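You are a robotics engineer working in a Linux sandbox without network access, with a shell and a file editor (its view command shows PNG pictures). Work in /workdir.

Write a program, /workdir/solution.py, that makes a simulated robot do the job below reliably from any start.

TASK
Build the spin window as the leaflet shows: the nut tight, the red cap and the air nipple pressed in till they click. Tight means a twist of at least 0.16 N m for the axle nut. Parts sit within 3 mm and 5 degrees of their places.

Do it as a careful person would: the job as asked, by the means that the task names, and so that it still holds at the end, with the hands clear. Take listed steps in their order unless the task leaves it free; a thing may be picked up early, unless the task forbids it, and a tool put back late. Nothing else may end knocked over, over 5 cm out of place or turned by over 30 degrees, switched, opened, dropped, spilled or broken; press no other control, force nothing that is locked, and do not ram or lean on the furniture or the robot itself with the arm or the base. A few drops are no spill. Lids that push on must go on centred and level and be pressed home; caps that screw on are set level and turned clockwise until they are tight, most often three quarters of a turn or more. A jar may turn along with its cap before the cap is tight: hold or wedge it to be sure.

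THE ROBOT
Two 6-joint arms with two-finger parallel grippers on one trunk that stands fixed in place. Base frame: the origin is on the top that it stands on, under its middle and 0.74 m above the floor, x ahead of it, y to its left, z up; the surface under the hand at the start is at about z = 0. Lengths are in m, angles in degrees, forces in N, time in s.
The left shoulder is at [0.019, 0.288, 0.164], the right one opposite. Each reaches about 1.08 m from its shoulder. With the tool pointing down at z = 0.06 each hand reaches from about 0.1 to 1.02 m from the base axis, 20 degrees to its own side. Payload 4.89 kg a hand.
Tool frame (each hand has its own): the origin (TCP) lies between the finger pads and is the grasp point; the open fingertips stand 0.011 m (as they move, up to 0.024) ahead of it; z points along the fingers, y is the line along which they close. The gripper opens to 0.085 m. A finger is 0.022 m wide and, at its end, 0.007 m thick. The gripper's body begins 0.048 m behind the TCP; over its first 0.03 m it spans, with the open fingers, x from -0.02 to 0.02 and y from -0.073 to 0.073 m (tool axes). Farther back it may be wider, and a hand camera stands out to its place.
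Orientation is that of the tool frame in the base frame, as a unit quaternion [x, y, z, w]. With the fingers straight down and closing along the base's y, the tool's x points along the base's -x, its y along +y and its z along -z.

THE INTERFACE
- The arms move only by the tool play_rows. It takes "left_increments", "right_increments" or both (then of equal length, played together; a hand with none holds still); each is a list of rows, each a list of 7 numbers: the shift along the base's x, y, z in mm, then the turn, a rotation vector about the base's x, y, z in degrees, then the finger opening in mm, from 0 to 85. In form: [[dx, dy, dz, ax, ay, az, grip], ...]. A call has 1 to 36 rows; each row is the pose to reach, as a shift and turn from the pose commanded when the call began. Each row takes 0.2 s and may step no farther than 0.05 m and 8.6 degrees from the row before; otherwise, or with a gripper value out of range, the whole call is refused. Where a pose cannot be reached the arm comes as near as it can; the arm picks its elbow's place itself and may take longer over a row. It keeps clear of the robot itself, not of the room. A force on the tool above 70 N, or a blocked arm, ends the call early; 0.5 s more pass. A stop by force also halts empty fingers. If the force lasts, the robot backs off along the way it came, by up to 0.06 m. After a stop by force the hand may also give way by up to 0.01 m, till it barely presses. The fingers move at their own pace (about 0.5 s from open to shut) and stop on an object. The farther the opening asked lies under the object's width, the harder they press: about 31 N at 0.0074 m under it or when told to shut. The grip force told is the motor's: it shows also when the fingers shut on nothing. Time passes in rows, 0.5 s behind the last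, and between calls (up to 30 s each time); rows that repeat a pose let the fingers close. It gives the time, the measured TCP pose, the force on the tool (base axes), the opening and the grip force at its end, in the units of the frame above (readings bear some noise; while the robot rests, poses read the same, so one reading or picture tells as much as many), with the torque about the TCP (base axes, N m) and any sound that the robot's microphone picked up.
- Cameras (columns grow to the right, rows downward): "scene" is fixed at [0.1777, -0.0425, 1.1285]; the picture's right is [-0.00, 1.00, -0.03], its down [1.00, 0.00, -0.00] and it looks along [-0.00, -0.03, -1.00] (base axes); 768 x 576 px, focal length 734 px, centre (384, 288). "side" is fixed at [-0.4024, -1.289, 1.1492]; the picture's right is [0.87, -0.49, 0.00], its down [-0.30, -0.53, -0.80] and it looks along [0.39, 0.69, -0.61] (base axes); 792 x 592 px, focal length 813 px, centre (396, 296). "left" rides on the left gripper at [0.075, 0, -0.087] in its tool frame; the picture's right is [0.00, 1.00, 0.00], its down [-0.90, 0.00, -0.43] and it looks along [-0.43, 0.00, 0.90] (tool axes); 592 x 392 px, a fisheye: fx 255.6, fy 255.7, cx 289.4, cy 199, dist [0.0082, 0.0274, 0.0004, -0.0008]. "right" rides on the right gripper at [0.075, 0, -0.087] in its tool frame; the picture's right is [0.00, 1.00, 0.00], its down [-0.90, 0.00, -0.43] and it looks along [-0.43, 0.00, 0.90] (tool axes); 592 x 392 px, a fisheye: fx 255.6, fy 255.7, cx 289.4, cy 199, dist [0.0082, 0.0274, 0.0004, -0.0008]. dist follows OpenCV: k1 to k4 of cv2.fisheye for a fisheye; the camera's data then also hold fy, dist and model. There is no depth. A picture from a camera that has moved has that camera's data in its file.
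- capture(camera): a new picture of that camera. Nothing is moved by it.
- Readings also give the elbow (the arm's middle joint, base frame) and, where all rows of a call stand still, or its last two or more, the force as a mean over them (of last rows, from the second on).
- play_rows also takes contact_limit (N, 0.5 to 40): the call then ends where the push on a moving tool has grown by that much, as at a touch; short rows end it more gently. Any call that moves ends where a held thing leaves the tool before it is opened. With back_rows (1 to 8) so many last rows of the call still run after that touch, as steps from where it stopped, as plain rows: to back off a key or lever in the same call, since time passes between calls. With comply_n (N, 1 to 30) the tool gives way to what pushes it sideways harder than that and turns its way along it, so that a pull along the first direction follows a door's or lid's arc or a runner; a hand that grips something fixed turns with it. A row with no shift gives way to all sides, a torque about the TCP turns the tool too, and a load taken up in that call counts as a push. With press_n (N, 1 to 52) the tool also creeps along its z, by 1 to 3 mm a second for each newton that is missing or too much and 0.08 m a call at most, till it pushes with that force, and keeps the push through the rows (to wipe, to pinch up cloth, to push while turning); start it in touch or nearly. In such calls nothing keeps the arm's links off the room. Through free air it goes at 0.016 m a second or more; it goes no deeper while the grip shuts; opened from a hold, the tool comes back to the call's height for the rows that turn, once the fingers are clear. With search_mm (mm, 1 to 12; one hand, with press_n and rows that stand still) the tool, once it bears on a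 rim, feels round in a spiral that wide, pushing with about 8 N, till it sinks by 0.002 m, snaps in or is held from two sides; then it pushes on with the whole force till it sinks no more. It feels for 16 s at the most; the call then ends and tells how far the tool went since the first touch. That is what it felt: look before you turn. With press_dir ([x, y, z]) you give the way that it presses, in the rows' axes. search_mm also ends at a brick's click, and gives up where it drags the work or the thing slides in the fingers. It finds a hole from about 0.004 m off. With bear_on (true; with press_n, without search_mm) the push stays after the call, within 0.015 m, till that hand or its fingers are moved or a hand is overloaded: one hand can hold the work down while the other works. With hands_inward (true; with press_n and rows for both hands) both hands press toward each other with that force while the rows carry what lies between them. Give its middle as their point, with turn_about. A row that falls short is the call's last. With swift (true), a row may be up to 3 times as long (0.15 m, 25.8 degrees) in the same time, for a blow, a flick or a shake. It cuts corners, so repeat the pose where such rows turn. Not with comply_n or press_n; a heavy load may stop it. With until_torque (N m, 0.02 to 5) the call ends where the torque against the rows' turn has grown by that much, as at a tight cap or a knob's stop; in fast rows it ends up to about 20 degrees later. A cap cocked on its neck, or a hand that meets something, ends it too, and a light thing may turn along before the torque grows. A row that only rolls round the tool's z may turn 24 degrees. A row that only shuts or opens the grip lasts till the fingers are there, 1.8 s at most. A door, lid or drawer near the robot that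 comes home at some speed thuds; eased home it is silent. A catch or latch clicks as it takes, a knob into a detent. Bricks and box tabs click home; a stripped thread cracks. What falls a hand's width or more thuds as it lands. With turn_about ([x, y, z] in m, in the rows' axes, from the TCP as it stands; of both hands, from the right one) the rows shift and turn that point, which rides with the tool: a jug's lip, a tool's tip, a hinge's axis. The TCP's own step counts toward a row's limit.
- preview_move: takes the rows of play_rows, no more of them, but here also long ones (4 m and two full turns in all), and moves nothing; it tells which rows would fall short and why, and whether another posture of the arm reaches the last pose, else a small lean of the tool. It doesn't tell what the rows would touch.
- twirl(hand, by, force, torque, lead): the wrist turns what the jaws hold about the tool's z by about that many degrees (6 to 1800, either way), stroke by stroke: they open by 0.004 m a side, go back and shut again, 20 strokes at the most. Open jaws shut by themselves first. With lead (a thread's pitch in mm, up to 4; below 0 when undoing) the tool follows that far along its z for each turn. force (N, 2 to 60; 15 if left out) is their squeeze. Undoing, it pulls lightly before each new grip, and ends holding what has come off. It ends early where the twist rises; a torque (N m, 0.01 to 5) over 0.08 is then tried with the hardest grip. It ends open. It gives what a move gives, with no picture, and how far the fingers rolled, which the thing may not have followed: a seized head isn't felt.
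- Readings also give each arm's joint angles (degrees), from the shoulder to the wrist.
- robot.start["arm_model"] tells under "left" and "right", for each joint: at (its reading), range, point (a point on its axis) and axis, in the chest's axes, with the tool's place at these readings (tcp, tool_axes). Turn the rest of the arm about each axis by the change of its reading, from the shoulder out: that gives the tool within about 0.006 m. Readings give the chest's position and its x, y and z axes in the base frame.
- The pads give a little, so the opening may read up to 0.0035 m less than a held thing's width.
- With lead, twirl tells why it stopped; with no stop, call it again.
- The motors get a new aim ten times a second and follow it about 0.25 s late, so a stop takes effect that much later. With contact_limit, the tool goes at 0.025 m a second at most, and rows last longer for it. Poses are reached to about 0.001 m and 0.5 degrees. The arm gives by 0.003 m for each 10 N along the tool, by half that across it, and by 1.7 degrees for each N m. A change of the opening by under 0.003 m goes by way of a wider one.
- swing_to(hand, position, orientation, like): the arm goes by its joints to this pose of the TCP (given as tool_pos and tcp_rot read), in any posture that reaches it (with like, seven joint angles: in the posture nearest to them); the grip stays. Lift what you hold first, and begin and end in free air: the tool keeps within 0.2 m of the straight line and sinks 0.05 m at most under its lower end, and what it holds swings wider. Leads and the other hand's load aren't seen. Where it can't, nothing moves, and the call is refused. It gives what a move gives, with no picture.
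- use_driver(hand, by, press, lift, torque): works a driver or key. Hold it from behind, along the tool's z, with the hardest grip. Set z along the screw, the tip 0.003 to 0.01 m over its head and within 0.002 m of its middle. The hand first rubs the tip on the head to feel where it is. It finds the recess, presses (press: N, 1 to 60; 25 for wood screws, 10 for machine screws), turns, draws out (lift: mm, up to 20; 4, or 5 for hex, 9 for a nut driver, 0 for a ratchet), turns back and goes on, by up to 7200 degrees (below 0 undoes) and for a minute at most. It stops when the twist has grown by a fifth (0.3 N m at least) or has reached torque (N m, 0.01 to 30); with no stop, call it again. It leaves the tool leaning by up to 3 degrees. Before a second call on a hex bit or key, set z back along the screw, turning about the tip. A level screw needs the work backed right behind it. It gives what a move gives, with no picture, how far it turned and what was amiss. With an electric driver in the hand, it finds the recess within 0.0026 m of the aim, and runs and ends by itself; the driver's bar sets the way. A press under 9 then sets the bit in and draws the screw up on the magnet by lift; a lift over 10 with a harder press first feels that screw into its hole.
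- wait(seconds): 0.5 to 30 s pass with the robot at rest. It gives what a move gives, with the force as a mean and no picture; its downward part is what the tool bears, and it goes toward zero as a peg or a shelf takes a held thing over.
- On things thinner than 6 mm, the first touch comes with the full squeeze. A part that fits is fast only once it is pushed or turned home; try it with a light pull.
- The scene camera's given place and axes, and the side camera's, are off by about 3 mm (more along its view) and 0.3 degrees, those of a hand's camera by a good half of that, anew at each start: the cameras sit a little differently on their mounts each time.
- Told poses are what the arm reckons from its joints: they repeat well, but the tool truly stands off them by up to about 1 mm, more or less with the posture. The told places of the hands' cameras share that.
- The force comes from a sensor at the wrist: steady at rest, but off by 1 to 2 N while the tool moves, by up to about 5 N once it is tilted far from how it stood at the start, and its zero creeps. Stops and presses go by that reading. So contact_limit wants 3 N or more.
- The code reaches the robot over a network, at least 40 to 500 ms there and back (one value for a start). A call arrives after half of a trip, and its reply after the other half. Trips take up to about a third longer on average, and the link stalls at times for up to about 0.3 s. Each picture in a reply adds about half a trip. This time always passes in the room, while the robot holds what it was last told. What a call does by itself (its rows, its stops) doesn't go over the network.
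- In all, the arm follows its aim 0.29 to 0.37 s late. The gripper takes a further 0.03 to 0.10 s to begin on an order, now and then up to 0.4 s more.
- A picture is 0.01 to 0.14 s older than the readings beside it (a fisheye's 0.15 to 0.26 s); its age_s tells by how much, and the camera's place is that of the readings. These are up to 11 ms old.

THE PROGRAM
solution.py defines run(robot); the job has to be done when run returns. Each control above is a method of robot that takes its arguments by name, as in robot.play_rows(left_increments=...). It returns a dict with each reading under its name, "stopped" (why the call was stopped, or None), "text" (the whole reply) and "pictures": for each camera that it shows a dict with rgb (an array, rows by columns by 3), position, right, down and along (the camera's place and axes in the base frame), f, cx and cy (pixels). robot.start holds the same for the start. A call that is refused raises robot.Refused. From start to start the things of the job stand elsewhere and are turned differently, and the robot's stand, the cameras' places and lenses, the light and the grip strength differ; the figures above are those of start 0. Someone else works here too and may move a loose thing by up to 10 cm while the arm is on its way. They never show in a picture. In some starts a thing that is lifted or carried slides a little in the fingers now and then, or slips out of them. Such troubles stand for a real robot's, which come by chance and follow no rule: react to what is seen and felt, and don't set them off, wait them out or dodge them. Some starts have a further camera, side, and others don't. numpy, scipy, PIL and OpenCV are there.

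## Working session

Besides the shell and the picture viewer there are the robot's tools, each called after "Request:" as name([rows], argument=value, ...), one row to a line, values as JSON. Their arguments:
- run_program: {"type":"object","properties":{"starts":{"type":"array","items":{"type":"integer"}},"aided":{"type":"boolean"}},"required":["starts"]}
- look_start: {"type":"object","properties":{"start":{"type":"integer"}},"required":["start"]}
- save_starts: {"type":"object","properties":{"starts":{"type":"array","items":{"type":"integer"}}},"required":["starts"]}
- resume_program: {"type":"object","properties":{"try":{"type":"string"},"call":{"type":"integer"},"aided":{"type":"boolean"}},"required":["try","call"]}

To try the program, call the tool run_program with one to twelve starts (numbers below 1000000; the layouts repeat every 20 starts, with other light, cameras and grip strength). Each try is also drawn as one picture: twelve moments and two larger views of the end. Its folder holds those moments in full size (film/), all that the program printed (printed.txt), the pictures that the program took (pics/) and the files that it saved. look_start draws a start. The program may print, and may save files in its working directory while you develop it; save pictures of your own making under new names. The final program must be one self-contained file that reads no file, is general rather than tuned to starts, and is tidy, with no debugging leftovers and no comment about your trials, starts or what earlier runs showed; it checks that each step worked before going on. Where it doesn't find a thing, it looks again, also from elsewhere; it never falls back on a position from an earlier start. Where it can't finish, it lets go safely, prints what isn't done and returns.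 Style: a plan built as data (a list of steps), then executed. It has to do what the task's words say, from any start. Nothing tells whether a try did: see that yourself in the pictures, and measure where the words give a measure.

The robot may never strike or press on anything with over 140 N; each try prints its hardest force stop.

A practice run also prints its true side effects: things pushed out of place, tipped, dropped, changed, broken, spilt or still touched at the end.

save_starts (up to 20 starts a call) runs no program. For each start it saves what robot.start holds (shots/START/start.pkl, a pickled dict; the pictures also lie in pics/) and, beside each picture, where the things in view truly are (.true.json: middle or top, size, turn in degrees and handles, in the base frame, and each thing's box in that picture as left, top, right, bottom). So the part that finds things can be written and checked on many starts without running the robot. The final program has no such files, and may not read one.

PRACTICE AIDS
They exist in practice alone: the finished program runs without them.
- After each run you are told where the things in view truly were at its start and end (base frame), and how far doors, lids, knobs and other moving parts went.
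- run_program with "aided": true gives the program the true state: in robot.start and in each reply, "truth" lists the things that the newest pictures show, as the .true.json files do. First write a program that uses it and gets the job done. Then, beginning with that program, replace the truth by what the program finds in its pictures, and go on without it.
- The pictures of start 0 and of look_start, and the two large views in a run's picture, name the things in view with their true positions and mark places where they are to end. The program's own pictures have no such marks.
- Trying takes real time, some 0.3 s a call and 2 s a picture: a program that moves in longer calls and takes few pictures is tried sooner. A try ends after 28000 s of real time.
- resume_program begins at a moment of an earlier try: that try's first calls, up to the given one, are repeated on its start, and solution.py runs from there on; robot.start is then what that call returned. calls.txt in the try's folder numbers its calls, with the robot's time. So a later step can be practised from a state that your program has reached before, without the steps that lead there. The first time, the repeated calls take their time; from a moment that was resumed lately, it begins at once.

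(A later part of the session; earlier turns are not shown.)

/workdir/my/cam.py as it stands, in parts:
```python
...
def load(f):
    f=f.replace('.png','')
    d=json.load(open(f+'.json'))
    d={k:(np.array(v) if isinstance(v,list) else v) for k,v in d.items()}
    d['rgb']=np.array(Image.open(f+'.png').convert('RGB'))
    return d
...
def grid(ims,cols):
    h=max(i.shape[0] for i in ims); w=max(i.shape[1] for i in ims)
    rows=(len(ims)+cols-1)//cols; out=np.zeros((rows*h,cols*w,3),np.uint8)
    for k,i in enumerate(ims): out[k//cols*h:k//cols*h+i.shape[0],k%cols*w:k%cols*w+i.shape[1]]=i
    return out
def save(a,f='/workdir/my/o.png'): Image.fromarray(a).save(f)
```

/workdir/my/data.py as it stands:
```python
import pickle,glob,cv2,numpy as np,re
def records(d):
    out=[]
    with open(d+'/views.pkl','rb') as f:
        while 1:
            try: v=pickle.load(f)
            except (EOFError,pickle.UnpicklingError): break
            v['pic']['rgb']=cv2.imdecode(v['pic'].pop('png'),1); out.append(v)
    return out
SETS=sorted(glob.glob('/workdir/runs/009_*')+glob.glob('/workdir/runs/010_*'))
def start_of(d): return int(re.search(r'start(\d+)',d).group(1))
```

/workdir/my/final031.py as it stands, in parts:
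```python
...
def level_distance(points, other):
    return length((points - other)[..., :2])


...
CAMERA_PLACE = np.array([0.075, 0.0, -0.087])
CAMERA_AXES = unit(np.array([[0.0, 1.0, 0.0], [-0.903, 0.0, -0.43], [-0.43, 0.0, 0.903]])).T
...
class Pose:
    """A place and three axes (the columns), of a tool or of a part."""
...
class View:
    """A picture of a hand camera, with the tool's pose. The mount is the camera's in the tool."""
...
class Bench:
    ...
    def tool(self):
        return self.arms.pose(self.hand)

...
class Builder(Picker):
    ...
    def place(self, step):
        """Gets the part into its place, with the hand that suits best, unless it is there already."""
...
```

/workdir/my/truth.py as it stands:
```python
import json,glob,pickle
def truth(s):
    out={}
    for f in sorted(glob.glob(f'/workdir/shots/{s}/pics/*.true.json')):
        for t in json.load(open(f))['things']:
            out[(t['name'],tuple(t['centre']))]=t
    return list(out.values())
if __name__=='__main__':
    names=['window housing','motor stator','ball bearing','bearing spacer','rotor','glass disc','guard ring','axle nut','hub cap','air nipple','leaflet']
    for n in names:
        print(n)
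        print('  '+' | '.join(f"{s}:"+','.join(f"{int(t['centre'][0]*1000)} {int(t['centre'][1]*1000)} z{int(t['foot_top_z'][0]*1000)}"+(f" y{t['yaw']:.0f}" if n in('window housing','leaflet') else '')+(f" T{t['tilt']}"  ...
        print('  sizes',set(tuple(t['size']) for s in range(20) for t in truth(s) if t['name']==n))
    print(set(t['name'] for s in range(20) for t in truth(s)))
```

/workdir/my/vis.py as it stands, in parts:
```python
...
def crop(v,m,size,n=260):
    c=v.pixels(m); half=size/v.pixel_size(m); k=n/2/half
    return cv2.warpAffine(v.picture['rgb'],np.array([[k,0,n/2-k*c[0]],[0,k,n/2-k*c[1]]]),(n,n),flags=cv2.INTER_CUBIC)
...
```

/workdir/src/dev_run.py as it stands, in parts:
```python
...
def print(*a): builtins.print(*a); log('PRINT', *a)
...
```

Request:
run_program(starts=[220,221,222,223,224,225,226,227,228,229,230,231])

```text
start 220: the program ran to its end; ended at 992 s after 553 calls; force stops 0; side effects: none; picture: runs/031_start220/film.png
truly, at the start (base frame, m): window housing middle [0.272, -0.034, 0.036], turned -167.0 degrees; motor stator middle [0.089, 0.082, 0.007], turned -155.0 degrees; ball bearing middle [0.185, 0.125, 0.018], turned -90.0 degrees; bearing spacer middle [0.255, 0.125, 0.02], turned -90.0 degrees; ball bearing middle [0.185, 0.188, 0.018], turned -90.0 degrees; rotor middle [0.295, 0.363, 0.027], turned 38.0 degrees; glass disc middle [0.319, -0.247, 0.022], turned -93.0 degrees; guard ring middle [0.242, -0.45, 0.02], turned -123.0 degrees; axle nut middle [0.183, -0.2, 0.024], turned 44.0 degrees; hub cap middle [0.056, -0.16, 0.009], turned -66.0 degrees; air nipple middle [0.062, -0.061, 0.021], turned -80.0 degrees; blue t-shirt middle [0.519, -0.443, 0.044], its own corners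 (two of the hem, then the upper outer ends) [[0.518, -0.32, 0.002], [0.526, -0.462, 0.001], [0.423, -0.341, 0.001], [0.576, -0.371, 0.001]], the middle of its top edge [0.485, -0.58, 0.005], 13% lying open; leaflet middle [0.557, -0.079, 0.133], turned -86.0 degrees; grey t-shirt middle [0.514, 0.352, 0.054], its own corners (two of the hem, then the upper outer ends) [[0.485, 0.264, 0.002], [0.503, 0.312, 0.001], [0.575, 0.249, 0.017], [0.557, 0.28, 0.005]], the middle of its top edge [0.519, 0.382, 0.098], 10% lying open; motor board middle [0.255, 0.185, 0.011], turned -90.0 degrees; glass board middle [0.266, -0.322, 0.01], turned -93.0 degrees
truly, at the end (base frame, m): window housing middle [0.201, -0.018, 0.036], turned -165.0 degrees; motor stator middle [0.22, -0.013, 0.019], turned -123.0 degrees; ball bearing middle [0.22, -0.013, 0.032], turned -95.0 degrees; ball bearing middle [0.22, -0.013, 0.052], turned -120.0 degrees; rotor middle [0.22, -0.013, 0.04], turned -17.0 degrees; glass disc middle [0.22, -0.013, 0.066], turned -125.0 degrees; guard ring middle [0.22, -0.013, 0.054], turned -16.0 degrees; axle nut middle [0.22, -0.013, 0.072], turned 82.0 degrees; hub cap middle [0.22, -0.013, 0.086], turned -32.0 degrees; air nipple middle [0.129, -0.038, 0.041], turned -150.0 degrees; blue t-shirt middle [0.519, -0.443, 0.044], its own corners (two of the hem, then the upper outer ends) [[0.518, -0.32, 0.002], [0.526, -0.462, 0.001], [0.423, -0.341, 0.001], [0.576, -0.371, 0.001]], the middle of its top edge [0.485, -0.58, 0.005], 13% lying open; glass board middle [0.266, -0.322, 0.01], turned -93.0 degrees; leaflet middle [0.557, -0.079, 0.133], turned -86.0 degrees; end mill board middle [0.445, -0.395, 0.717], turned -90.0 degrees
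The spin window is built.

start 221: the program ran to its end; ended at 859 s after 555 calls; force stops 0; side effects: none; picture: runs/031_start221/film.png
truly, at the start (base frame, m): window housing middle [0.168, -0.132, 0.036], turned -174.0 degrees; motor stator middle [0.407, 0.099, 0.015], turned 178.0 degrees; ball bearing middle [0.235, 0.025, 0.018], turned -90.0 degrees; bearing spacer middle [0.305, 0.025, 0.02], turned -90.0 degrees; ball bearing middle [0.235, 0.088, 0.018], turned -90.0 degrees; rotor middle [0.281, 0.203, 0.032], turned 30.0 degrees; glass disc middle [0.371, -0.236, 0.011], turned -149.0 degrees; guard ring middle [0.363, -0.563, 0.019], turned -9.0 degrees; axle nut middle [0.404, -0.438, 0.024], turned 124.0 degrees; hub cap middle [0.151, -0.269, 0.009], turned 16.0 degrees; air nipple middle [0.178, 0.128, 0.021], turned 95.0 degrees; blue t-shirt middle [0.569, -0.543, 0.044], its own corners (two of the hem, then the upper outer ends) [[0.568, -0.42, 0.002], [0.576, -0.562, 0.001], [0.473, -0.441, 0.001], [0.626, -0.471, 0.001]], the middle of its top edge [0.535, -0.679, 0.005], 13% lying open; leaflet middle [0.574, -0.109, 0.133], turned -93.0 degrees; glass board middle [0.305, -0.42, 0.01], turned -90.0 degrees; grey t-shirt middle [0.564, 0.252, 0.054], its own corners (two of the hem, then the upper outer ends) [[0.535, 0.164, 0.002], [0.553, 0.212, 0.001], [0.625, 0.149, 0.017], [0.607, 0.18, 0.005]], the middle of its top edge [0.569, 0.282, 0.098], 10% lying open; motor board middle [0.305, 0.085, 0.011], turned -90.0 degrees
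truly, at the end (base frame, m): window housing middle [0.168, -0.133, 0.036], turned -174.0 degrees; motor stator middle [0.188, -0.131, 0.019], turned -150.0 degrees; ball bearing middle [0.188, -0.131, 0.032], turned -92.0 degrees; bearing spacer middle [0.188, -0.131, 0.042], turned -107.0 degrees; ball bearing middle [0.188, -0.131, 0.052], turned -114.0 degrees; rotor middle [0.188, -0.131, 0.04], turned 75.0 degrees; glass disc middle [0.188, -0.132, 0.066], turned -81.0 degrees; guard ring middle [0.188, -0.131, 0.054], turned 47.0 degrees; axle nut middle [0.188, -0.131, 0.072], turned -160.0 degrees; hub cap middle [0.188, -0.131, 0.086], turned 45.0 degrees; air nipple middle [0.094, -0.141, 0.041], turned 31.0 degrees; glass board middle [0.305, -0.42, 0.01], turned -90.0 degrees; blue t-shirt middle [0.569, -0.543, 0.044], its own corners (two of the hem, then the upper outer ends) [[0.568, -0.42, 0.002], [0.576, -0.562, 0.001], [0.473, -0.441, 0.001], [0.626, -0.471, 0.001]], the middle of its top edge [0.535, -0.679, 0.005], 13% lying open; leaflet middle [0.574, -0.109, 0.133], turned -93.0 degrees
The spin window is built.

start 222: the program ran to its end; ended at 1044 s after 590 calls; force stops 0; side effects: none; picture: runs/031_start222/film.png
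truly, at the start (base frame, m): window housing middle [0.23, -0.018, 0.036], turned 1.0 degrees; motor stator middle [0.188, 0.133, 0.007], turned -4.0 degrees; ball bearing middle [0.28, 0.132, 0.018], turned -92.0 degrees; bearing spacer middle [0.35, 0.13, 0.02], turned -92.0 degrees; ball bearing middle [0.282, 0.195, 0.018], turned -92.0 degrees; rotor middle [0.322, 0.265, 0.035], turned -68.0 degrees; glass disc middle [0.405, -0.242, 0.022], turned -90.0 degrees; guard ring middle [0.396, -0.462, 0.02], turned 54.0 degrees; axle nut middle [0.31, -0.199, 0.024], turned -56.0 degrees; hub cap middle [0.212, -0.33, 0.009], turned -102.0 degrees; air nipple middle [0.418, 0.091, 0.029], turned -108.0 degrees; grey t-shirt middle [0.614, 0.352, 0.054], its own corners (two of the hem, then the upper outer ends) [[0.585, 0.264, 0.002], [0.603, 0.312, 0.001], [0.675, 0.249, 0.017], [0.657, 0.28, 0.005]], the middle of its top edge [0.619, 0.382, 0.098], 10% lying open; blue t-shirt middle [0.619, -0.443, 0.044], its own corners (two of the hem, then the upper outer ends) [[0.618, -0.32, 0.002], [0.626, -0.462, 0.001], [0.523, -0.341, 0.001], [0.676, -0.371, 0.001]], the middle of its top edge [0.585, -0.579, 0.005], 13% lying open; glass board middle [0.355, -0.32, 0.01], turned -90.0 degrees; leaflet middle [0.636, -0.029, 0.133], turned -97.0 degrees; motor board middle [0.352, 0.19, 0.011], turned -92.0 degrees
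truly, at the end (base frame, m): window housing middle [0.229, -0.019, 0.036], turned 1.0 degrees; motor stator middle [0.21, -0.019, 0.019], turned -16.0 degrees; ball bearing middle [0.209, -0.019, 0.032], turned -118.0 degrees; bearing spacer middle [0.209, -0.019, 0.042], turned -111.0 degrees; ball bearing middle [0.209, -0.019, 0.052], turned -126.0 degrees; rotor middle [0.209, -0.019, 0.04], turned -4.0 degrees; glass disc middle [0.209, -0.019, 0.066], turned -66.0 degrees; guard ring middle [0.21, -0.019, 0.054], turned 64.0 degrees; axle nut middle [0.209, -0.019, 0.072], turned 6.0 degrees; hub cap middle [0.209, -0.019, 0.086], turned 38.0 degrees; air nipple middle [0.303, -0.017, 0.041], turned -136.0 degrees; glass board middle [0.355, -0.32, 0.01], turned -90.0 degrees; blue t-shirt middle [0.619, -0.443, 0.044], its own corners (two of the hem, then the upper outer ends) [[0.618, -0.32, 0.002], [0.626, -0.462, 0.001], [0.523, -0.341, 0.001], [0.676, -0.371, 0.001]], the middle of its top edge [0.585, -0.579, 0.005], 13% lying open
Trying again, as the rotor did not go in.
The spin window is built.

start 223: the program ran to its end; ended at 970 s after 626 calls; force stops 0; side effects: none; picture: runs/031_start223/film.png
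truly, at the start (base frame, m): window housing middle [0.334, -0.104, 0.036], turned -94.0 degrees; motor stator middle [0.393, 0.196, 0.015], turned -104.0 degrees; ball bearing middle [0.288, 0.078, 0.018], turned -93.0 degrees; bearing spacer middle [0.358, 0.074, 0.02], turned -93.0 degrees; ball bearing middle [0.291, 0.141, 0.018], turned -93.0 degrees; rotor middle [0.139, 0.14, 0.027], turned -59.0 degrees; glass disc middle [0.388, -0.293, 0.022], turned -89.0 degrees; guard ring middle [0.371, -0.496, 0.02], turned -96.0 degrees; axle nut middle [0.276, -0.249, 0.024], turned -108.0 degrees; hub cap middle [0.463, -0.108, 0.009], turned 135.0 degrees; air nipple middle [0.217, -0.102, 0.021], turned 23.0 degrees; leaflet middle [0.638, -0.068, 0.133], turned -94.0 degrees; blue t-shirt middle [0.619, -0.493, 0.044], its own corners (two of the hem, then the upper outer ends) [[0.618, -0.37, 0.002], [0.626, -0.512, 0.001], [0.523, -0.391, 0.001], [0.676, -0.421, 0.001]], the middle of its top edge [0.585, -0.629, 0.005], 13% lying open; grey t-shirt middle [0.614, 0.302, 0.054], its own corners (two of the hem, then the upper outer ends) [[0.585, 0.214, 0.002], [0.603, 0.262, 0.001], [0.675, 0.199, 0.017], [0.657, 0.23, 0.005]], the middle of its top edge [0.619, 0.332, 0.098], 10% lying open; glass board middle [0.339, -0.371, 0.01], turned -89.0 degrees; motor board middle [0.361, 0.134, 0.011], turned -93.0 degrees
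truly, at the end (base frame, m): window housing middle [0.333, -0.105, 0.036], turned -93.0 degrees; motor stator middle [0.334, -0.084, 0.019], turned -89.0 degrees; ball bearing middle [0.334, -0.085, 0.032], turned -102.0 degrees; bearing spacer middle [0.334, -0.085, 0.042], turned -109.0 degrees; ball bearing middle [0.334, -0.085, 0.052], turned -120.0 degrees; rotor middle [0.334, -0.085, 0.04], turned -109.0 degrees; glass disc middle [0.335, -0.085, 0.066], turned -83.0 degrees; guard ring middle [0.335, -0.085, 0.054], turned 136.0 degrees; axle nut middle [0.334, -0.085, 0.072], turned -75.0 degrees; hub cap middle [0.335, -0.084, 0.087], turned 159.0 degrees; air nipple middle [0.329, -0.178, 0.041], turned 75.0 degrees; glass board middle [0.339, -0.371, 0.01], turned -89.0 degrees; blue t-shirt middle [0.619, -0.493, 0.044], its own corners (two of the hem, then the upper outer ends) [[0.618, -0.37, 0.002], [0.626, -0.512, 0.001], [0.523, -0.391, 0.001], [0.676, -0.421, 0.001]], the middle of its top edge [0.585, -0.629, 0.005], 13% lying open
Trying again, as the part slipped out of the fingers.
Trying again, as the part slipped out of the fingers.
Trying again, as the axle nut was found elsewhere.
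The spin window is built.

start 224: the program ran to its end; ended at 877 s after 562 calls; force stops 0; side effects: none; picture: runs/031_start224/film.png
truly, at the start (base frame, m): window housing middle [0.332, -0.049, 0.036], turned 96.0 degrees; motor stator middle [0.192, 0.172, 0.007], turned -5.0 degrees; ball bearing middle [0.285, 0.125, 0.018], turned -90.0 degrees; bearing spacer middle [0.355, 0.125, 0.02], turned -90.0 degrees; ball bearing middle [0.285, 0.188, 0.018], turned -90.0 degrees; rotor middle [0.484, 0.094, 0.032], turned 173.0 degrees; glass disc middle [0.339, -0.269, 0.018], turned 109.0 degrees; guard ring middle [0.402, -0.427, 0.02], turned -80.0 degrees; axle nut middle [0.18, -0.258, 0.016], turned 22.0 degrees; hub cap middle [0.46, -0.055, 0.009], turned -108.0 degrees; air nipple middle [0.226, 0.116, 0.021], turned -41.0 degrees; leaflet middle [0.634, -0.029, 0.133], turned -90.0 degrees; grey t-shirt middle [0.614, 0.352, 0.054], its own corners (two of the hem, then the upper outer ends) [[0.585, 0.264, 0.002], [0.603, 0.312, 0.001], [0.676, 0.249, 0.017], [0.657, 0.279, 0.005]], the middle of its top edge [0.619, 0.381, 0.098], 10% lying open; motor board middle [0.355, 0.185, 0.011], turned -90.0 degrees; glass board middle [0.355, -0.32, 0.01], turned -90.0 degrees; blue t-shirt middle [0.619, -0.443, 0.044], its own corners (two of the hem, then the upper outer ends) [[0.618, -0.32, 0.002], [0.626, -0.462, 0.001], [0.523, -0.342, 0.001], [0.676, -0.372, 0.001]], the middle of its top edge [0.585, -0.58, 0.005], 13% lying open
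truly, at the end (base frame, m): window housing middle [0.332, -0.049, 0.036], turned 96.0 degrees; motor stator middle [0.334, -0.069, 0.019], turned -33.0 degrees; ball bearing middle [0.334, -0.069, 0.032], turned -113.0 degrees; bearing spacer middle [0.334, -0.069, 0.042], turned -119.0 degrees; ball bearing middle [0.334, -0.069, 0.052], turned -119.0 degrees; rotor middle [0.334, -0.069, 0.04], turned 153.0 degrees; glass disc middle [0.334, -0.069, 0.066], turned 89.0 degrees; guard ring middle [0.334, -0.069, 0.054], turned 147.0 degrees; axle nut middle [0.334, -0.069, 0.072], turned 7.0 degrees; hub cap middle [0.334, -0.069, 0.086], turned -139.0 degrees; air nipple middle [0.325, 0.024, 0.041], turned -16.0 degrees; glass board middle [0.355, -0.32, 0.01], turned -90.0 degrees; blue t-shirt middle [0.619, -0.443, 0.044], its own corners (two of the hem, then the upper outer ends) [[0.618, -0.32, 0.002], [0.626, -0.462, 0.001], [0.523, -0.342, 0.001], [0.676, -0.372, 0.001]], the middle of its top edge [0.585, -0.58, 0.005], 13% lying open
The spin window is built.

start 225: the program ran to its end; ended at 956 s after 600 calls; force stops 0; side effects: none; picture: runs/031_start225/film.png
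truly, at the start (base frame, m): window housing middle [0.283, -0.086, 0.036], turned -20.0 degrees; motor stator middle [0.082, 0.132, 0.007], turned -21.0 degrees; ball bearing middle [0.181, 0.078, 0.018], turned -92.0 degrees; bearing spacer middle [0.251, 0.075, 0.02], turned -92.0 degrees; ball bearing middle [0.184, 0.141, 0.018], turned -92.0 degrees; rotor middle [0.385, 0.096, 0.033], turned -107.0 degrees; glass disc middle [0.304, -0.303, 0.022], turned -94.0 degrees; guard ring middle [0.231, -0.465, 0.02], turned -92.0 degrees; axle nut middle [0.109, -0.107, 0.016], turned 1.0 degrees; hub cap middle [0.212, -0.255, 0.017], turned -58.0 degrees; air nipple middle [0.314, 0.097, 0.029], turned 20.0 degrees; blue t-shirt middle [0.519, -0.493, 0.044], its own corners (two of the hem, then the upper outer ends) [[0.518, -0.37, 0.002], [0.526, -0.512, 0.001], [0.423, -0.391, 0.001], [0.576, -0.421, 0.001]], the middle of its top edge [0.485, -0.63, 0.005], 13% lying open; leaflet middle [0.549, -0.082, 0.133], turned -95.0 degrees; grey t-shirt middle [0.514, 0.302, 0.054], its own corners (two of the hem, then the upper outer ends) [[0.485, 0.214, 0.002], [0.503, 0.262, 0.001], [0.575, 0.199, 0.017], [0.557, 0.23, 0.005]], the middle of its top edge [0.519, 0.332, 0.098], 10% lying open; glass board middle [0.249, -0.377, 0.01], turned -94.0 degrees; motor board middle [0.253, 0.135, 0.011], turned -92.0 degrees
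truly, at the end (base frame, m): window housing middle [0.282, -0.086, 0.036], turned -20.0 degrees; motor stator middle [0.264, -0.079, 0.019], turned -36.0 degrees; ball bearing middle [0.264, -0.079, 0.032], turned -117.0 degrees; bearing spacer middle [0.264, -0.079, 0.042], turned -107.0 degrees; ball bearing middle [0.264, -0.079, 0.052], turned -120.0 degrees; rotor middle [0.264, -0.079, 0.04], turned -151.0 degrees; glass disc middle [0.264, -0.079, 0.066], turned -86.0 degrees; guard ring middle [0.264, -0.079, 0.054], turned -151.0 degrees; axle nut middle [0.264, -0.079, 0.072], turned 35.0 degrees; hub cap middle [0.264, -0.079, 0.086], turned -99.0 degrees; air nipple middle [0.352, -0.111, 0.041], turned 14.0 degrees; blue t-shirt middle [0.519, -0.493, 0.043], its own corners (two of the hem, then the upper outer ends) [[0.518, -0.37, 0.002], [0.526, -0.512, 0.001], [0.423, -0.391, 0.001], [0.576, -0.421, 0.001]], the middle of its top edge [0.485, -0.63, 0.005], 13% lying open; glass board middle [0.249, -0.377, 0.01], turned -94.0 degrees; leaflet middle [0.549, -0.082, 0.133], turned -95.0 degrees; end mill board middle [0.445, -0.445, 0.717], turned -90.0 degrees
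Trying again, as the part slipped out of the fingers.
Trying again, as the guard ring was found elsewhere.
The spin window is built.

start 226: the program ran to its end; ended at 860 s after 546 calls; force stops 0; side effects: none; picture: runs/031_start226/film.png
truly, at the start (base frame, m): window housing middle [0.34, 0.061, 0.036], turned -87.0 degrees; motor stator middle [0.367, 0.423, 0.007], turned 66.0 degrees; ball bearing middle [0.285, 0.225, 0.018], turned -90.0 degrees; bearing spacer middle [0.355, 0.225, 0.02], turned -90.0 degrees; ball bearing middle [0.285, 0.288, 0.018], turned -90.0 degrees; rotor middle [0.208, 0.086, 0.027], turned 24.0 degrees; glass disc middle [0.167, -0.25, 0.012], turned 63.0 degrees; guard ring middle [0.351, -0.349, 0.02], turned -115.0 degrees; axle nut middle [0.493, 0.046, 0.016], turned 99.0 degrees; hub cap middle [0.23, -0.071, 0.014], turned -89.0 degrees; air nipple middle [0.169, 0.213, 0.021], turned 43.0 degrees; grey t-shirt middle [0.614, 0.452, 0.054], its own corners (two of the hem, then the upper outer ends) [[0.585, 0.364, 0.002], [0.603, 0.412, 0.001], [0.675, 0.349, 0.017], [0.657, 0.38, 0.005]], the middle of its top edge [0.619, 0.482, 0.098], 10% lying open; leaflet middle [0.648, 0.062, 0.133], turned -96.0 degrees; blue t-shirt middle [0.619, -0.343, 0.044], its own corners (two of the hem, then the upper outer ends) [[0.618, -0.22, 0.002], [0.626, -0.362, 0.001], [0.523, -0.241, 0.001], [0.676, -0.271, 0.001]], the middle of its top edge [0.585, -0.479, 0.005], 13% lying open; glass board middle [0.328, -0.229, 0.01], turned -94.0 degrees; motor board middle [0.355, 0.285, 0.011], turned -90.0 degrees
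truly, at the end (base frame, m): window housing middle [0.339, 0.061, 0.036], turned -87.0 degrees; motor stator middle [0.338, 0.081, 0.019], turned 118.0 degrees; ball bearing middle [0.338, 0.081, 0.032], turned -111.0 degrees; bearing spacer middle [0.338, 0.081, 0.042], turned -106.0 degrees; ball bearing middle [0.338, 0.081, 0.052], turned -117.0 degrees; rotor middle [0.338, 0.081, 0.04], turned 16.0 degrees; glass disc middle [0.338, 0.082, 0.066], turned 39.0 degrees; guard ring middle [0.338, 0.081, 0.054], turned 102.0 degrees; axle nut middle [0.338, 0.081, 0.072], turned 69.0 degrees; hub cap middle [0.338, 0.081, 0.086], turned -37.0 degrees; air nipple middle [0.344, -0.013, 0.041], turned 121.0 degrees; blue t-shirt middle [0.619, -0.343, 0.044], its own corners (two of the hem, then the upper outer ends) [[0.618, -0.22, 0.002], [0.626, -0.362, 0.001], [0.523, -0.241, 0.001], [0.676, -0.271, 0.001]], the middle of its top edge [0.585, -0.479, 0.005], 13% lying open; glass board middle [0.328, -0.229, 0.01], turned -94.0 degrees
The spin window is built.

start 227: the program ran to its end; ended at 921 s after 550 calls; force stops 0; side effects: none; picture: runs/031_start227/film.png
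truly, at the start (base frame, m): window housing middle [0.327, 0.014, 0.036], turned -26.0 degrees; motor stator middle [0.174, 0.316, 0.012], turned 50.0 degrees; ball bearing middle [0.235, 0.175, 0.018], turned -90.0 degrees; bearing spacer middle [0.305, 0.175, 0.02], turned -90.0 degrees; ball bearing middle [0.235, 0.238, 0.018], turned -90.0 degrees; rotor middle [0.299, 0.403, 0.027], turned 58.0 degrees; glass disc middle [0.36, -0.186, 0.022], turned -96.0 degrees; guard ring middle [0.256, -0.35, 0.02], turned 119.0 degrees; axle nut middle [0.175, -0.18, 0.016], turned -123.0 degrees; hub cap middle [0.173, -0.116, 0.009], turned -154.0 degrees; air nipple middle [0.424, 0.166, 0.029], turned 120.0 degrees; grey t-shirt middle [0.564, 0.402, 0.054], its own corners (two of the hem, then the upper outer ends) [[0.535, 0.314, 0.002], [0.553, 0.362, 0.001], [0.626, 0.299, 0.017], [0.607, 0.329, 0.005]], the middle of its top edge [0.569, 0.431, 0.098], 10% lying open; leaflet middle [0.582, -0.001, 0.133], turned -89.0 degrees; blue t-shirt middle [0.569, -0.393, 0.044], its own corners (two of the hem, then the upper outer ends) [[0.568, -0.27, 0.002], [0.576, -0.412, 0.001], [0.473, -0.292, 0.001], [0.626, -0.322, 0.001]], the middle of its top edge [0.535, -0.53, 0.005], 13% lying open; glass board middle [0.302, -0.258, 0.01], turned -96.0 degrees
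truly, at the end (base frame, m): window housing middle [0.327, 0.014, 0.036], turned -26.0 degrees; ball bearing middle [0.309, 0.023, 0.032], turned -58.0 degrees; bearing spacer middle [0.309, 0.023, 0.042], turned -71.0 degrees; ball bearing middle [0.309, 0.023, 0.052], turned -108.0 degrees; rotor middle [0.309, 0.023, 0.04], turned 3.0 degrees; glass disc middle [0.309, 0.023, 0.066], turned -103.0 degrees; guard ring middle [0.309, 0.023, 0.054], turned -154.0 degrees; axle nut middle [0.309, 0.023, 0.072], turned -113.0 degrees; hub cap middle [0.309, 0.023, 0.086], turned -179.0 degrees; air nipple middle [0.393, -0.018, 0.041], turned 61.0 degrees; blue t-shirt middle [0.569, -0.393, 0.044], its own corners (two of the hem, then the upper outer ends) [[0.568, -0.27, 0.002], [0.576, -0.412, 0.001], [0.473, -0.292, 0.001], [0.626, -0.322, 0.001]], the middle of its top edge [0.535, -0.53, 0.005], 13% lying open; glass board middle [0.302, -0.258, 0.01], turned -96.0 degrees; end mill board middle [0.495, -0.345, 0.717], turned -90.0 degrees
The spin window is built.

start 228: the program ran to its end; ended at 960 s after 573 calls; force stops 0; side effects: none; picture: runs/031_start228/film.png
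truly, at the start (base frame, m): window housing middle [0.235, -0.05, 0.036], turned -90.0 degrees; motor stator middle [0.106, 0.051, 0.007], turned 127.0 degrees; ball bearing middle [0.185, 0.125, 0.018], turned -90.0 degrees; bearing spacer middle [0.255, 0.125, 0.02], turned -90.0 degrees; ball bearing middle [0.185, 0.188, 0.018], turned -90.0 degrees; rotor middle [0.139, 0.3, 0.032], turned -18.0 degrees; glass disc middle [0.172, -0.312, 0.016], turned 85.0 degrees; guard ring middle [0.306, -0.408, 0.02], turned -94.0 degrees; axle nut middle [0.395, 0.001, 0.016], turned -54.0 degrees; hub cap middle [0.122, -0.106, 0.009], turned -144.0 degrees; air nipple middle [0.41, 0.216, 0.021], turned -122.0 degrees; grey t-shirt middle [0.514, 0.352, 0.054], its own corners (two of the hem, then the upper outer ends) [[0.485, 0.264, 0.002], [0.503, 0.312, 0.001], [0.576, 0.249, 0.017], [0.557, 0.279, 0.005]], the middle of its top edge [0.519, 0.381, 0.098], 10% lying open; leaflet middle [0.556, -0.046, 0.133], turned -85.0 degrees; blue t-shirt middle [0.519, -0.443, 0.044], its own corners (two of the hem, then the upper outer ends) [[0.518, -0.32, 0.002], [0.526, -0.462, 0.001], [0.423, -0.342, 0.001], [0.576, -0.372, 0.001]], the middle of its top edge [0.485, -0.58, 0.005], 13% lying open; glass board middle [0.271, -0.341, 0.01], turned -94.0 degrees
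truly, at the end (base frame, m): window housing middle [0.235, -0.05, 0.036], turned -90.0 degrees; motor stator middle [0.235, -0.03, 0.019], turned -161.0 degrees; ball bearing middle [0.235, -0.03, 0.032], turned -114.0 degrees; bearing spacer middle [0.235, -0.03, 0.042], turned -121.0 degrees; ball bearing middle [0.235, -0.03, 0.052], turned -113.0 degrees; rotor middle [0.235, -0.03, 0.04], turned -89.0 degrees; glass disc middle [0.235, -0.03, 0.066], turned -146.0 degrees; guard ring middle [0.235, -0.03, 0.054], turned 141.0 degrees; axle nut middle [0.235, -0.03, 0.072], turned -82.0 degrees; hub cap middle [0.235, -0.03, 0.086], turned 176.0 degrees; air nipple middle [0.234, -0.124, 0.041], turned -120.0 degrees; blue t-shirt middle [0.519, -0.443, 0.044], its own corners (two of the hem, then the upper outer ends) [[0.518, -0.32, 0.002], [0.526, -0.462, 0.001], [0.423, -0.342, 0.001], [0.576, -0.372, 0.001]], the middle of its top edge [0.485, -0.58, 0.005], 13% lying open; glass board middle [0.271, -0.341, 0.01], turned -94.0 degrees; leaflet middle [0.556, -0.046, 0.133], turned -85.0 degrees
The spin window is built.

start 229: the program ran to its end; ended at 1828 s after 939 calls; force stops 0; side effects: none; picture: runs/031_start229/film.png
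truly, at the start (base frame, m): window housing middle [0.307, 0.039, 0.036], turned -2.0 degrees; motor stator middle [0.206, 0.345, 0.015], turned 78.0 degrees; ball bearing middle [0.223, 0.228, 0.018], turned -91.0 degrees; bearing spacer middle [0.293, 0.226, 0.02], turned -91.0 degrees; ball bearing middle [0.224, 0.291, 0.018], turned -91.0 degrees; rotor middle [0.406, 0.168, 0.032], turned -116.0 degrees; glass disc middle [0.348, -0.125, 0.022], turned -82.0 degrees; guard ring middle [0.325, -0.29, 0.02], turned -166.0 degrees; axle nut middle [0.44, 0.021, 0.016], turned 124.0 degrees; hub cap middle [0.147, -0.006, 0.009], turned -33.0 degrees; air nipple middle [0.17, 0.118, 0.021], turned 3.0 degrees; grey t-shirt middle [0.564, 0.452, 0.054], its own corners (two of the hem, then the upper outer ends) [[0.535, 0.364, 0.002], [0.553, 0.412, 0.001], [0.626, 0.349, 0.017], [0.607, 0.379, 0.005]], the middle of its top edge [0.569, 0.481, 0.098], 10% lying open; leaflet middle [0.583, 0.088, 0.133], turned -90.0 degrees; blue t-shirt middle [0.569, -0.343, 0.044], its own corners (two of the hem, then the upper outer ends) [[0.568, -0.22, 0.002], [0.576, -0.362, 0.001], [0.473, -0.242, 0.001], [0.626, -0.272, 0.001]], the middle of its top edge [0.535, -0.48, 0.005], 13% lying open; glass board middle [0.309, -0.21, 0.01], turned -82.0 degrees; motor board middle [0.294, 0.286, 0.011], turned -91.0 degrees
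truly, at the end (base frame, m): window housing middle [0.306, 0.039, 0.036], turned -1.0 degrees; motor stator middle [0.286, 0.039, 0.019], turned -118.0 degrees; ball bearing middle [0.286, 0.039, 0.032], turned -120.0 degrees; bearing spacer middle [0.286, 0.039, 0.042], turned -118.0 degrees; ball bearing middle [0.286, 0.039, 0.052], turned -56.0 degrees; rotor middle [0.286, 0.039, 0.04], turned 55.0 degrees; glass disc middle [0.286, 0.039, 0.066], turned -95.0 degrees; guard ring middle [0.286, 0.039, 0.054], turned 173.0 degrees; axle nut middle [0.286, 0.039, 0.072], turned 173.0 degrees; hub cap middle [0.286, 0.039, 0.086], turned -23.0 degrees; air nipple middle [0.38, 0.037, 0.041], turned -29.0 degrees; blue t-shirt middle [0.569, -0.343, 0.044], its own corners (two of the hem, then the upper outer ends) [[0.568, -0.22, 0.002], [0.576, -0.362, 0.001], [0.473, -0.242, 0.001], [0.626, -0.272, 0.001]], the middle of its top edge [0.535, -0.48, 0.005], 13% lying open; glass board middle [0.309, -0.21, 0.01], turned -82.0 degrees
Trying again, as the part slipped out of the fingers.
Trying again, as the motor stator was found elsewhere.
Trying again, as the part slipped out of the fingers.
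Trying again, as the motor stator was found elsewhere.
Trying again, as the motor stator has to be put down and taken anew.
Trying again, as the motor stator has to be put down and taken anew.
Trying again, as the part slipped out of the fingers.
Trying again, as the rotor has to be put down and taken anew.
Trying again, as the part slipped out of the fingers.
Trying again, as the rotor was found elsewhere.
Trying again, as the rotor has to be put down and taken anew.
Trying again, as the rotor has to be put down and taken anew.
Trying again, as the rotor was found elsewhere.
Trying again, as the rotor has to be put down and taken anew.
Trying again, as the rotor has to be put down and taken anew.
The spin window is built.

start 230: the program ran to its end; ended at 934 s after 552 calls; force stops 0; side effects: none; picture: runs/031_start230/film.png
truly, at the start (base frame, m): window housing middle [0.321, -0.101, 0.036], turned 88.0 degrees; motor stator middle [0.347, 0.221, 0.015], turned 26.0 degrees; ball bearing middle [0.299, 0.064, 0.018], turned -87.0 degrees; bearing spacer middle [0.369, 0.068, 0.02], turned -87.0 degrees; ball bearing middle [0.296, 0.127, 0.018], turned -87.0 degrees; rotor middle [0.214, 0.198, 0.027], turned -171.0 degrees; glass disc middle [0.246, -0.446, 0.016], turned 96.0 degrees; guard ring middle [0.395, -0.437, 0.02], turned -90.0 degrees; axle nut middle [0.438, -0.312, 0.024], turned 171.0 degrees; hub cap middle [0.148, -0.247, 0.009], turned -18.0 degrees; air nipple middle [0.445, -0.019, 0.021], turned -154.0 degrees; blue t-shirt middle [0.619, -0.493, 0.044], its own corners (two of the hem, then the upper outer ends) [[0.618, -0.37, 0.002], [0.626, -0.512, 0.001], [0.523, -0.391, 0.001], [0.676, -0.421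, 0.001]], the middle of its top edge [0.585, -0.629, 0.005], 13% lying open; leaflet middle [0.653, -0.126, 0.133], turned -87.0 degrees; grey t-shirt middle [0.614, 0.302, 0.054], its own corners (two of the hem, then the upper outer ends) [[0.585, 0.214, 0.002], [0.603, 0.262, 0.001], [0.675, 0.199, 0.017], [0.657, 0.23, 0.005]], the middle of its top edge [0.619, 0.332, 0.098], 10% lying open; motor board middle [0.366, 0.128, 0.011], turned -87.0 degrees; glass board middle [0.355, -0.373, 0.01], turned -90.0 degrees
truly, at the end (base frame, m): window housing middle [0.321, -0.101, 0.036], turned 87.0 degrees; motor stator middle [0.32, -0.121, 0.019], turned -60.0 degrees; ball bearing middle [0.32, -0.121, 0.032], turned -80.0 degrees; bearing spacer middle [0.32, -0.121, 0.042], turned -120.0 degrees; ball bearing middle [0.32, -0.121, 0.052], turned -111.0 degrees; rotor middle [0.32, -0.122, 0.04], turned -136.0 degrees; glass disc middle [0.32, -0.122, 0.066], turned 95.0 degrees; guard ring middle [0.32, -0.121, 0.054], turned 147.0 degrees; axle nut middle [0.32, -0.121, 0.072], turned -151.0 degrees; hub cap middle [0.32, -0.121, 0.086], turned -49.0 degrees; air nipple middle [0.324, -0.027, 0.041], turned -120.0 degrees; glass board middle [0.355, -0.373, 0.01], turned -90.0 degrees; blue t-shirt middle [0.619, -0.493, 0.044], its own corners (two of the hem, then the upper outer ends) [[0.618, -0.37, 0.002], [0.626, -0.512, 0.001], [0.523, -0.391, 0.001], [0.676, -0.421, 0.001]], the middle of its top edge [0.585, -0.629, 0.005], 13% lying open; leaflet middle [0.653, -0.126, 0.133], turned -87.0 degrees
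The spin window is built.

start 231: the program ran to its end; ended at 890 s after 552 calls; force stops 0; side effects: none; picture: runs/031_start231/film.png
truly, at the start (base frame, m): window housing middle [0.292, -0.004, 0.036], turned -161.0 degrees; motor stator middle [0.228, 0.389, 0.007], turned 113.0 degrees; ball bearing middle [0.243, 0.199, 0.018], turned -95.0 degrees; bearing spacer middle [0.313, 0.193, 0.02], turned -95.0 degrees; ball bearing middle [0.248, 0.262, 0.018], turned -95.0 degrees; rotor middle [0.126, 0.185, 0.027], turned 169.0 degrees; glass disc middle [0.366, -0.186, 0.022], turned -90.0 degrees; guard ring middle [0.346, -0.37, 0.02], turned -23.0 degrees; axle nut middle [0.2, -0.317, 0.024], turned 0.0 degrees; hub cap middle [0.15, -0.149, 0.009], turned -44.0 degrees; air nipple middle [0.341, 0.344, 0.029], turned -69.0 degrees; grey t-shirt middle [0.564, 0.402, 0.054], its own corners (two of the hem, then the upper outer ends) [[0.535, 0.314, 0.002], [0.553, 0.362, 0.001], [0.626, 0.299, 0.017], [0.607, 0.329, 0.005]], the middle of its top edge [0.569, 0.431, 0.098], 10% lying open; leaflet middle [0.592, 0.008, 0.133], turned -93.0 degrees; blue t-shirt middle [0.569, -0.393, 0.044], its own corners (two of the hem, then the upper outer ends) [[0.568, -0.27, 0.002], [0.576, -0.412, 0.001], [0.473, -0.292, 0.001], [0.626, -0.322, 0.001]], the middle of its top edge [0.535, -0.53, 0.005], 13% lying open; motor board middle [0.318, 0.253, 0.011], turned -95.0 degrees; glass board middle [0.316, -0.264, 0.01], turned -90.0 degrees
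truly, at the end (base frame, m): window housing middle [0.292, -0.004, 0.036], turned -161.0 degrees; motor stator middle [0.311, 0.002, 0.019], turned 77.0 degrees; ball bearing middle [0.311, 0.003, 0.032], turned -112.0 degrees; bearing spacer middle [0.311, 0.003, 0.042], turned -122.0 degrees; ball bearing middle [0.311, 0.003, 0.052], turned -124.0 degrees; rotor middle [0.311, 0.003, 0.04], turned -151.0 degrees; glass disc middle [0.311, 0.002, 0.066], turned -130.0 degrees; guard ring middle [0.311, 0.003, 0.054], turned -158.0 degrees; axle nut middle [0.311, 0.003, 0.072], turned 27.0 degrees; hub cap middle [0.311, 0.003, 0.086], turned -91.0 degrees; air nipple middle [0.222, -0.028, 0.041], turned -30.0 degrees; grey t-shirt middle [0.564, 0.402, 0.054], its own corners (two of the hem, then the upper outer ends) [[0.535, 0.314, 0.002], [0.553, 0.362, 0.001], [0.626, 0.299, 0.017], [0.607, 0.329, 0.005]], the middle of its top edge [0.569, 0.431, 0.098], 10% lying open; motor board middle [0.318, 0.253, 0.011], turned -95.0 degrees
The spin window is built.
```

```bash
cd /workdir; ls runs/031_start229 runs/031_start229/film; ls runs/031_start229/pics | wc -l; ls runs/031_start229/pics | head -8; ls runs/031_start229/pics | tail -4; ls runs/031_start220/pics | wc -l; tail -3 runs/031_start229/calls.txt
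```

```text
runs/031_start229:
calls.txt
film
film.png
pics
printed.txt
solution.py

runs/031_start229/film:
00_0s.png
01_48s.png
02_85s.png
03_179s.png
04_295s.png
05_462s.png
06_637s.png
07_879s.png
08_1085s.png
09_1338s.png
10_1563s.png
11_1828s.png
342
000_left.json
000_left.png
000_right.json
000_right.png
000_scene.json
000_scene.png
000_side.json
000_side.png
985_right.json
985_right.png
999_right.json
999_right.png
208
937 1824.0 s play_rows
938 1824.4 s preview_move
939 1828.1 s play_rows
```

View /workdir/runs/031_start229/film.png

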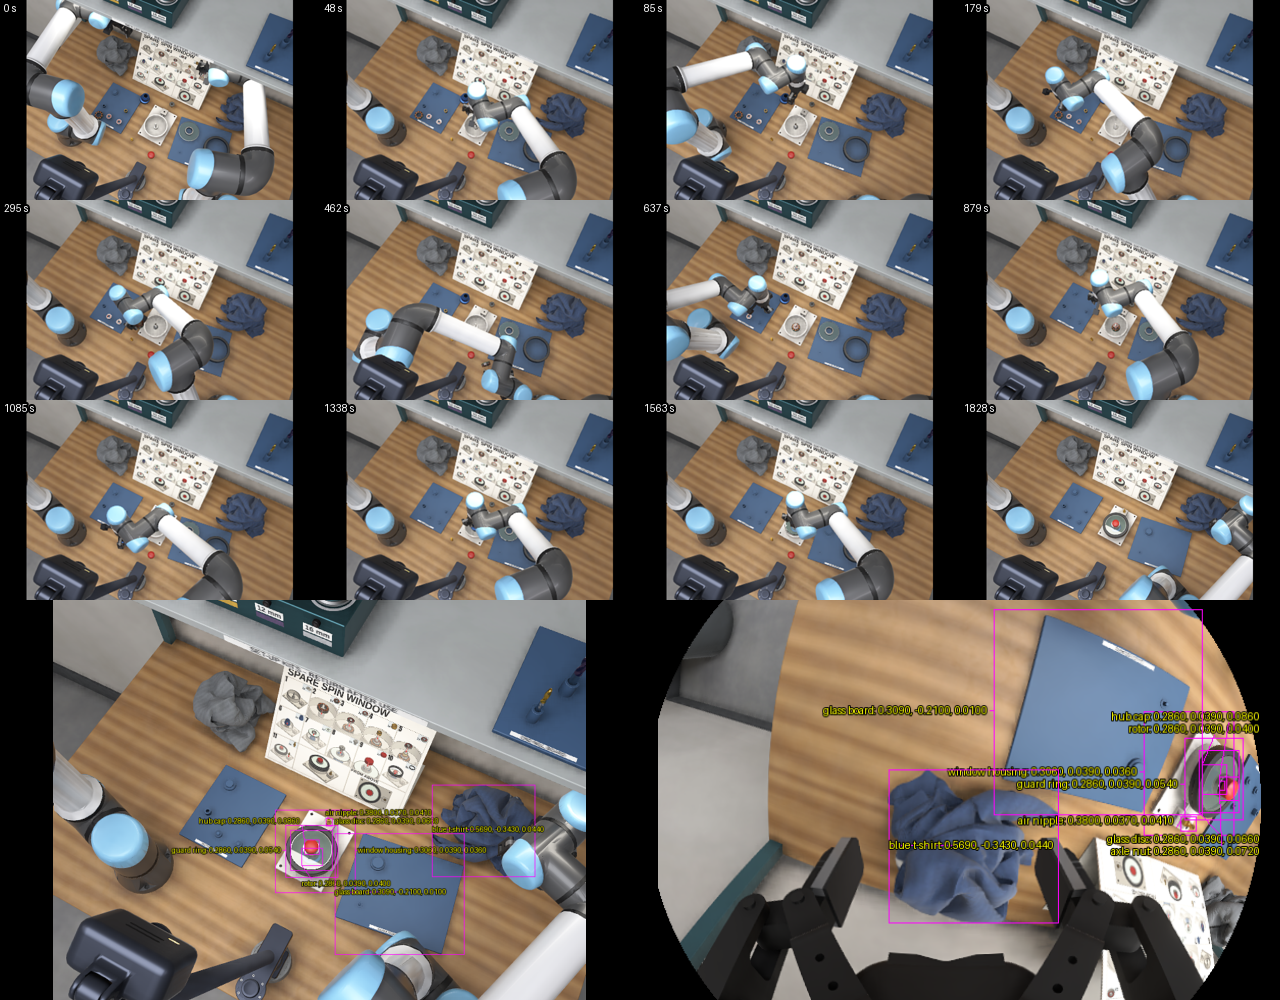

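View /workdir/runs/031_start220/film.png

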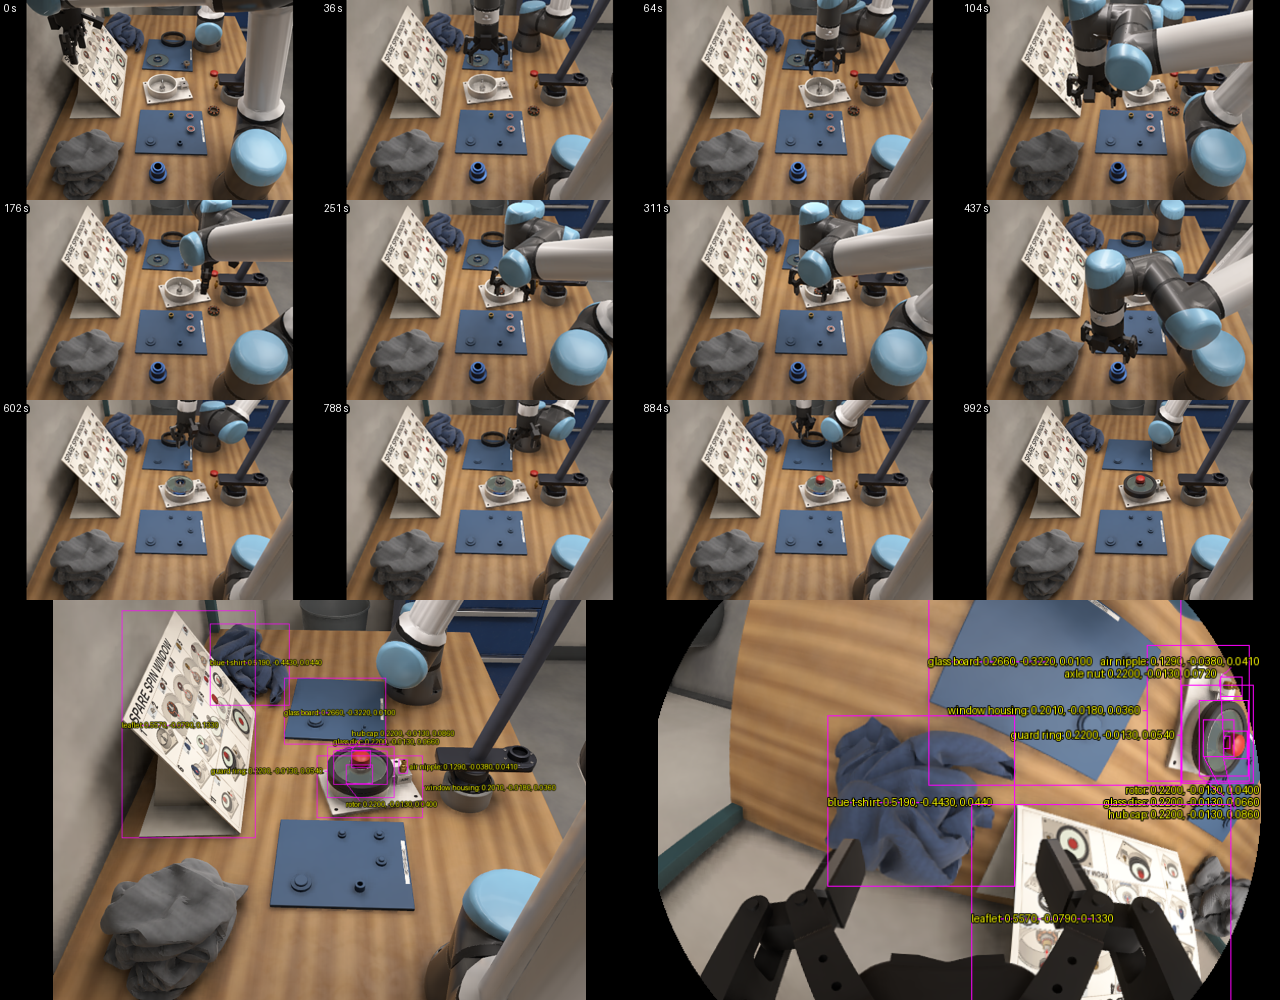

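```bash
cd /workdir; cat > my/near.py <<'E'
import sys; sys.path.insert(0,'/workdir/my')
from vis import *
import json
from PIL import Image
def pviews(run):
    out=[]
    for f in sorted(glob.glob(f'/workdir/runs/{run}/pics/*.json'),key=lambda f:int(os.path.basename(f).split('_')[0])):
        if not f.endswith(('left.json','right.json')): continue
        d=json.load(open(f)); d['rgb']=np.array(Image.open(f[:-5]+'.png').convert('RGB'))
        v=View(d,np.zeros(3),0.085,Pose(CAMERA_PLACE,CAMERA_AXES)); v.tool.place=np.array(d['position'])-v.tool.axes@CAMERA_PLACE; v.n=int(os.path.basename(f).split('_')[0]); out.append(v)
    return out
def over(run,p): return [v for v in pviews(run) if level_distance(v.tool.place,p)<0.004 and v.tool.place[2]>0.105]
E
cat > /tmp/t.py <<'E'
exec(open('/workdir/my/near.py').read())
ims=[]
p=np.array([.286,.039,.03]); V=over('031_start229',p); print([v.n for v in V]); ims+=[crop(v,p,0.06) for v in V[:8]]
for run,p in (('031_start225',(.264,-.079,.06)),('031_start223',(.334,-.085,.06)),('031_start222',(.209,-.019,.06)),('031_start229',(.286,.039,.06))):
    ims.append(crop(pviews(run)[-1],np.array(p),0.1))
save(grid(ims,4))
E
python /tmp/t.py
```

```text
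[200, 301, 315, 341, 355, 381, 396, 425, 439, 483, 539, 571, 629, 661, 693, 706, 720, 745, 759, 784, 788, 797, 805, 812, 819, 869, 894, 899, 917, 956]
```

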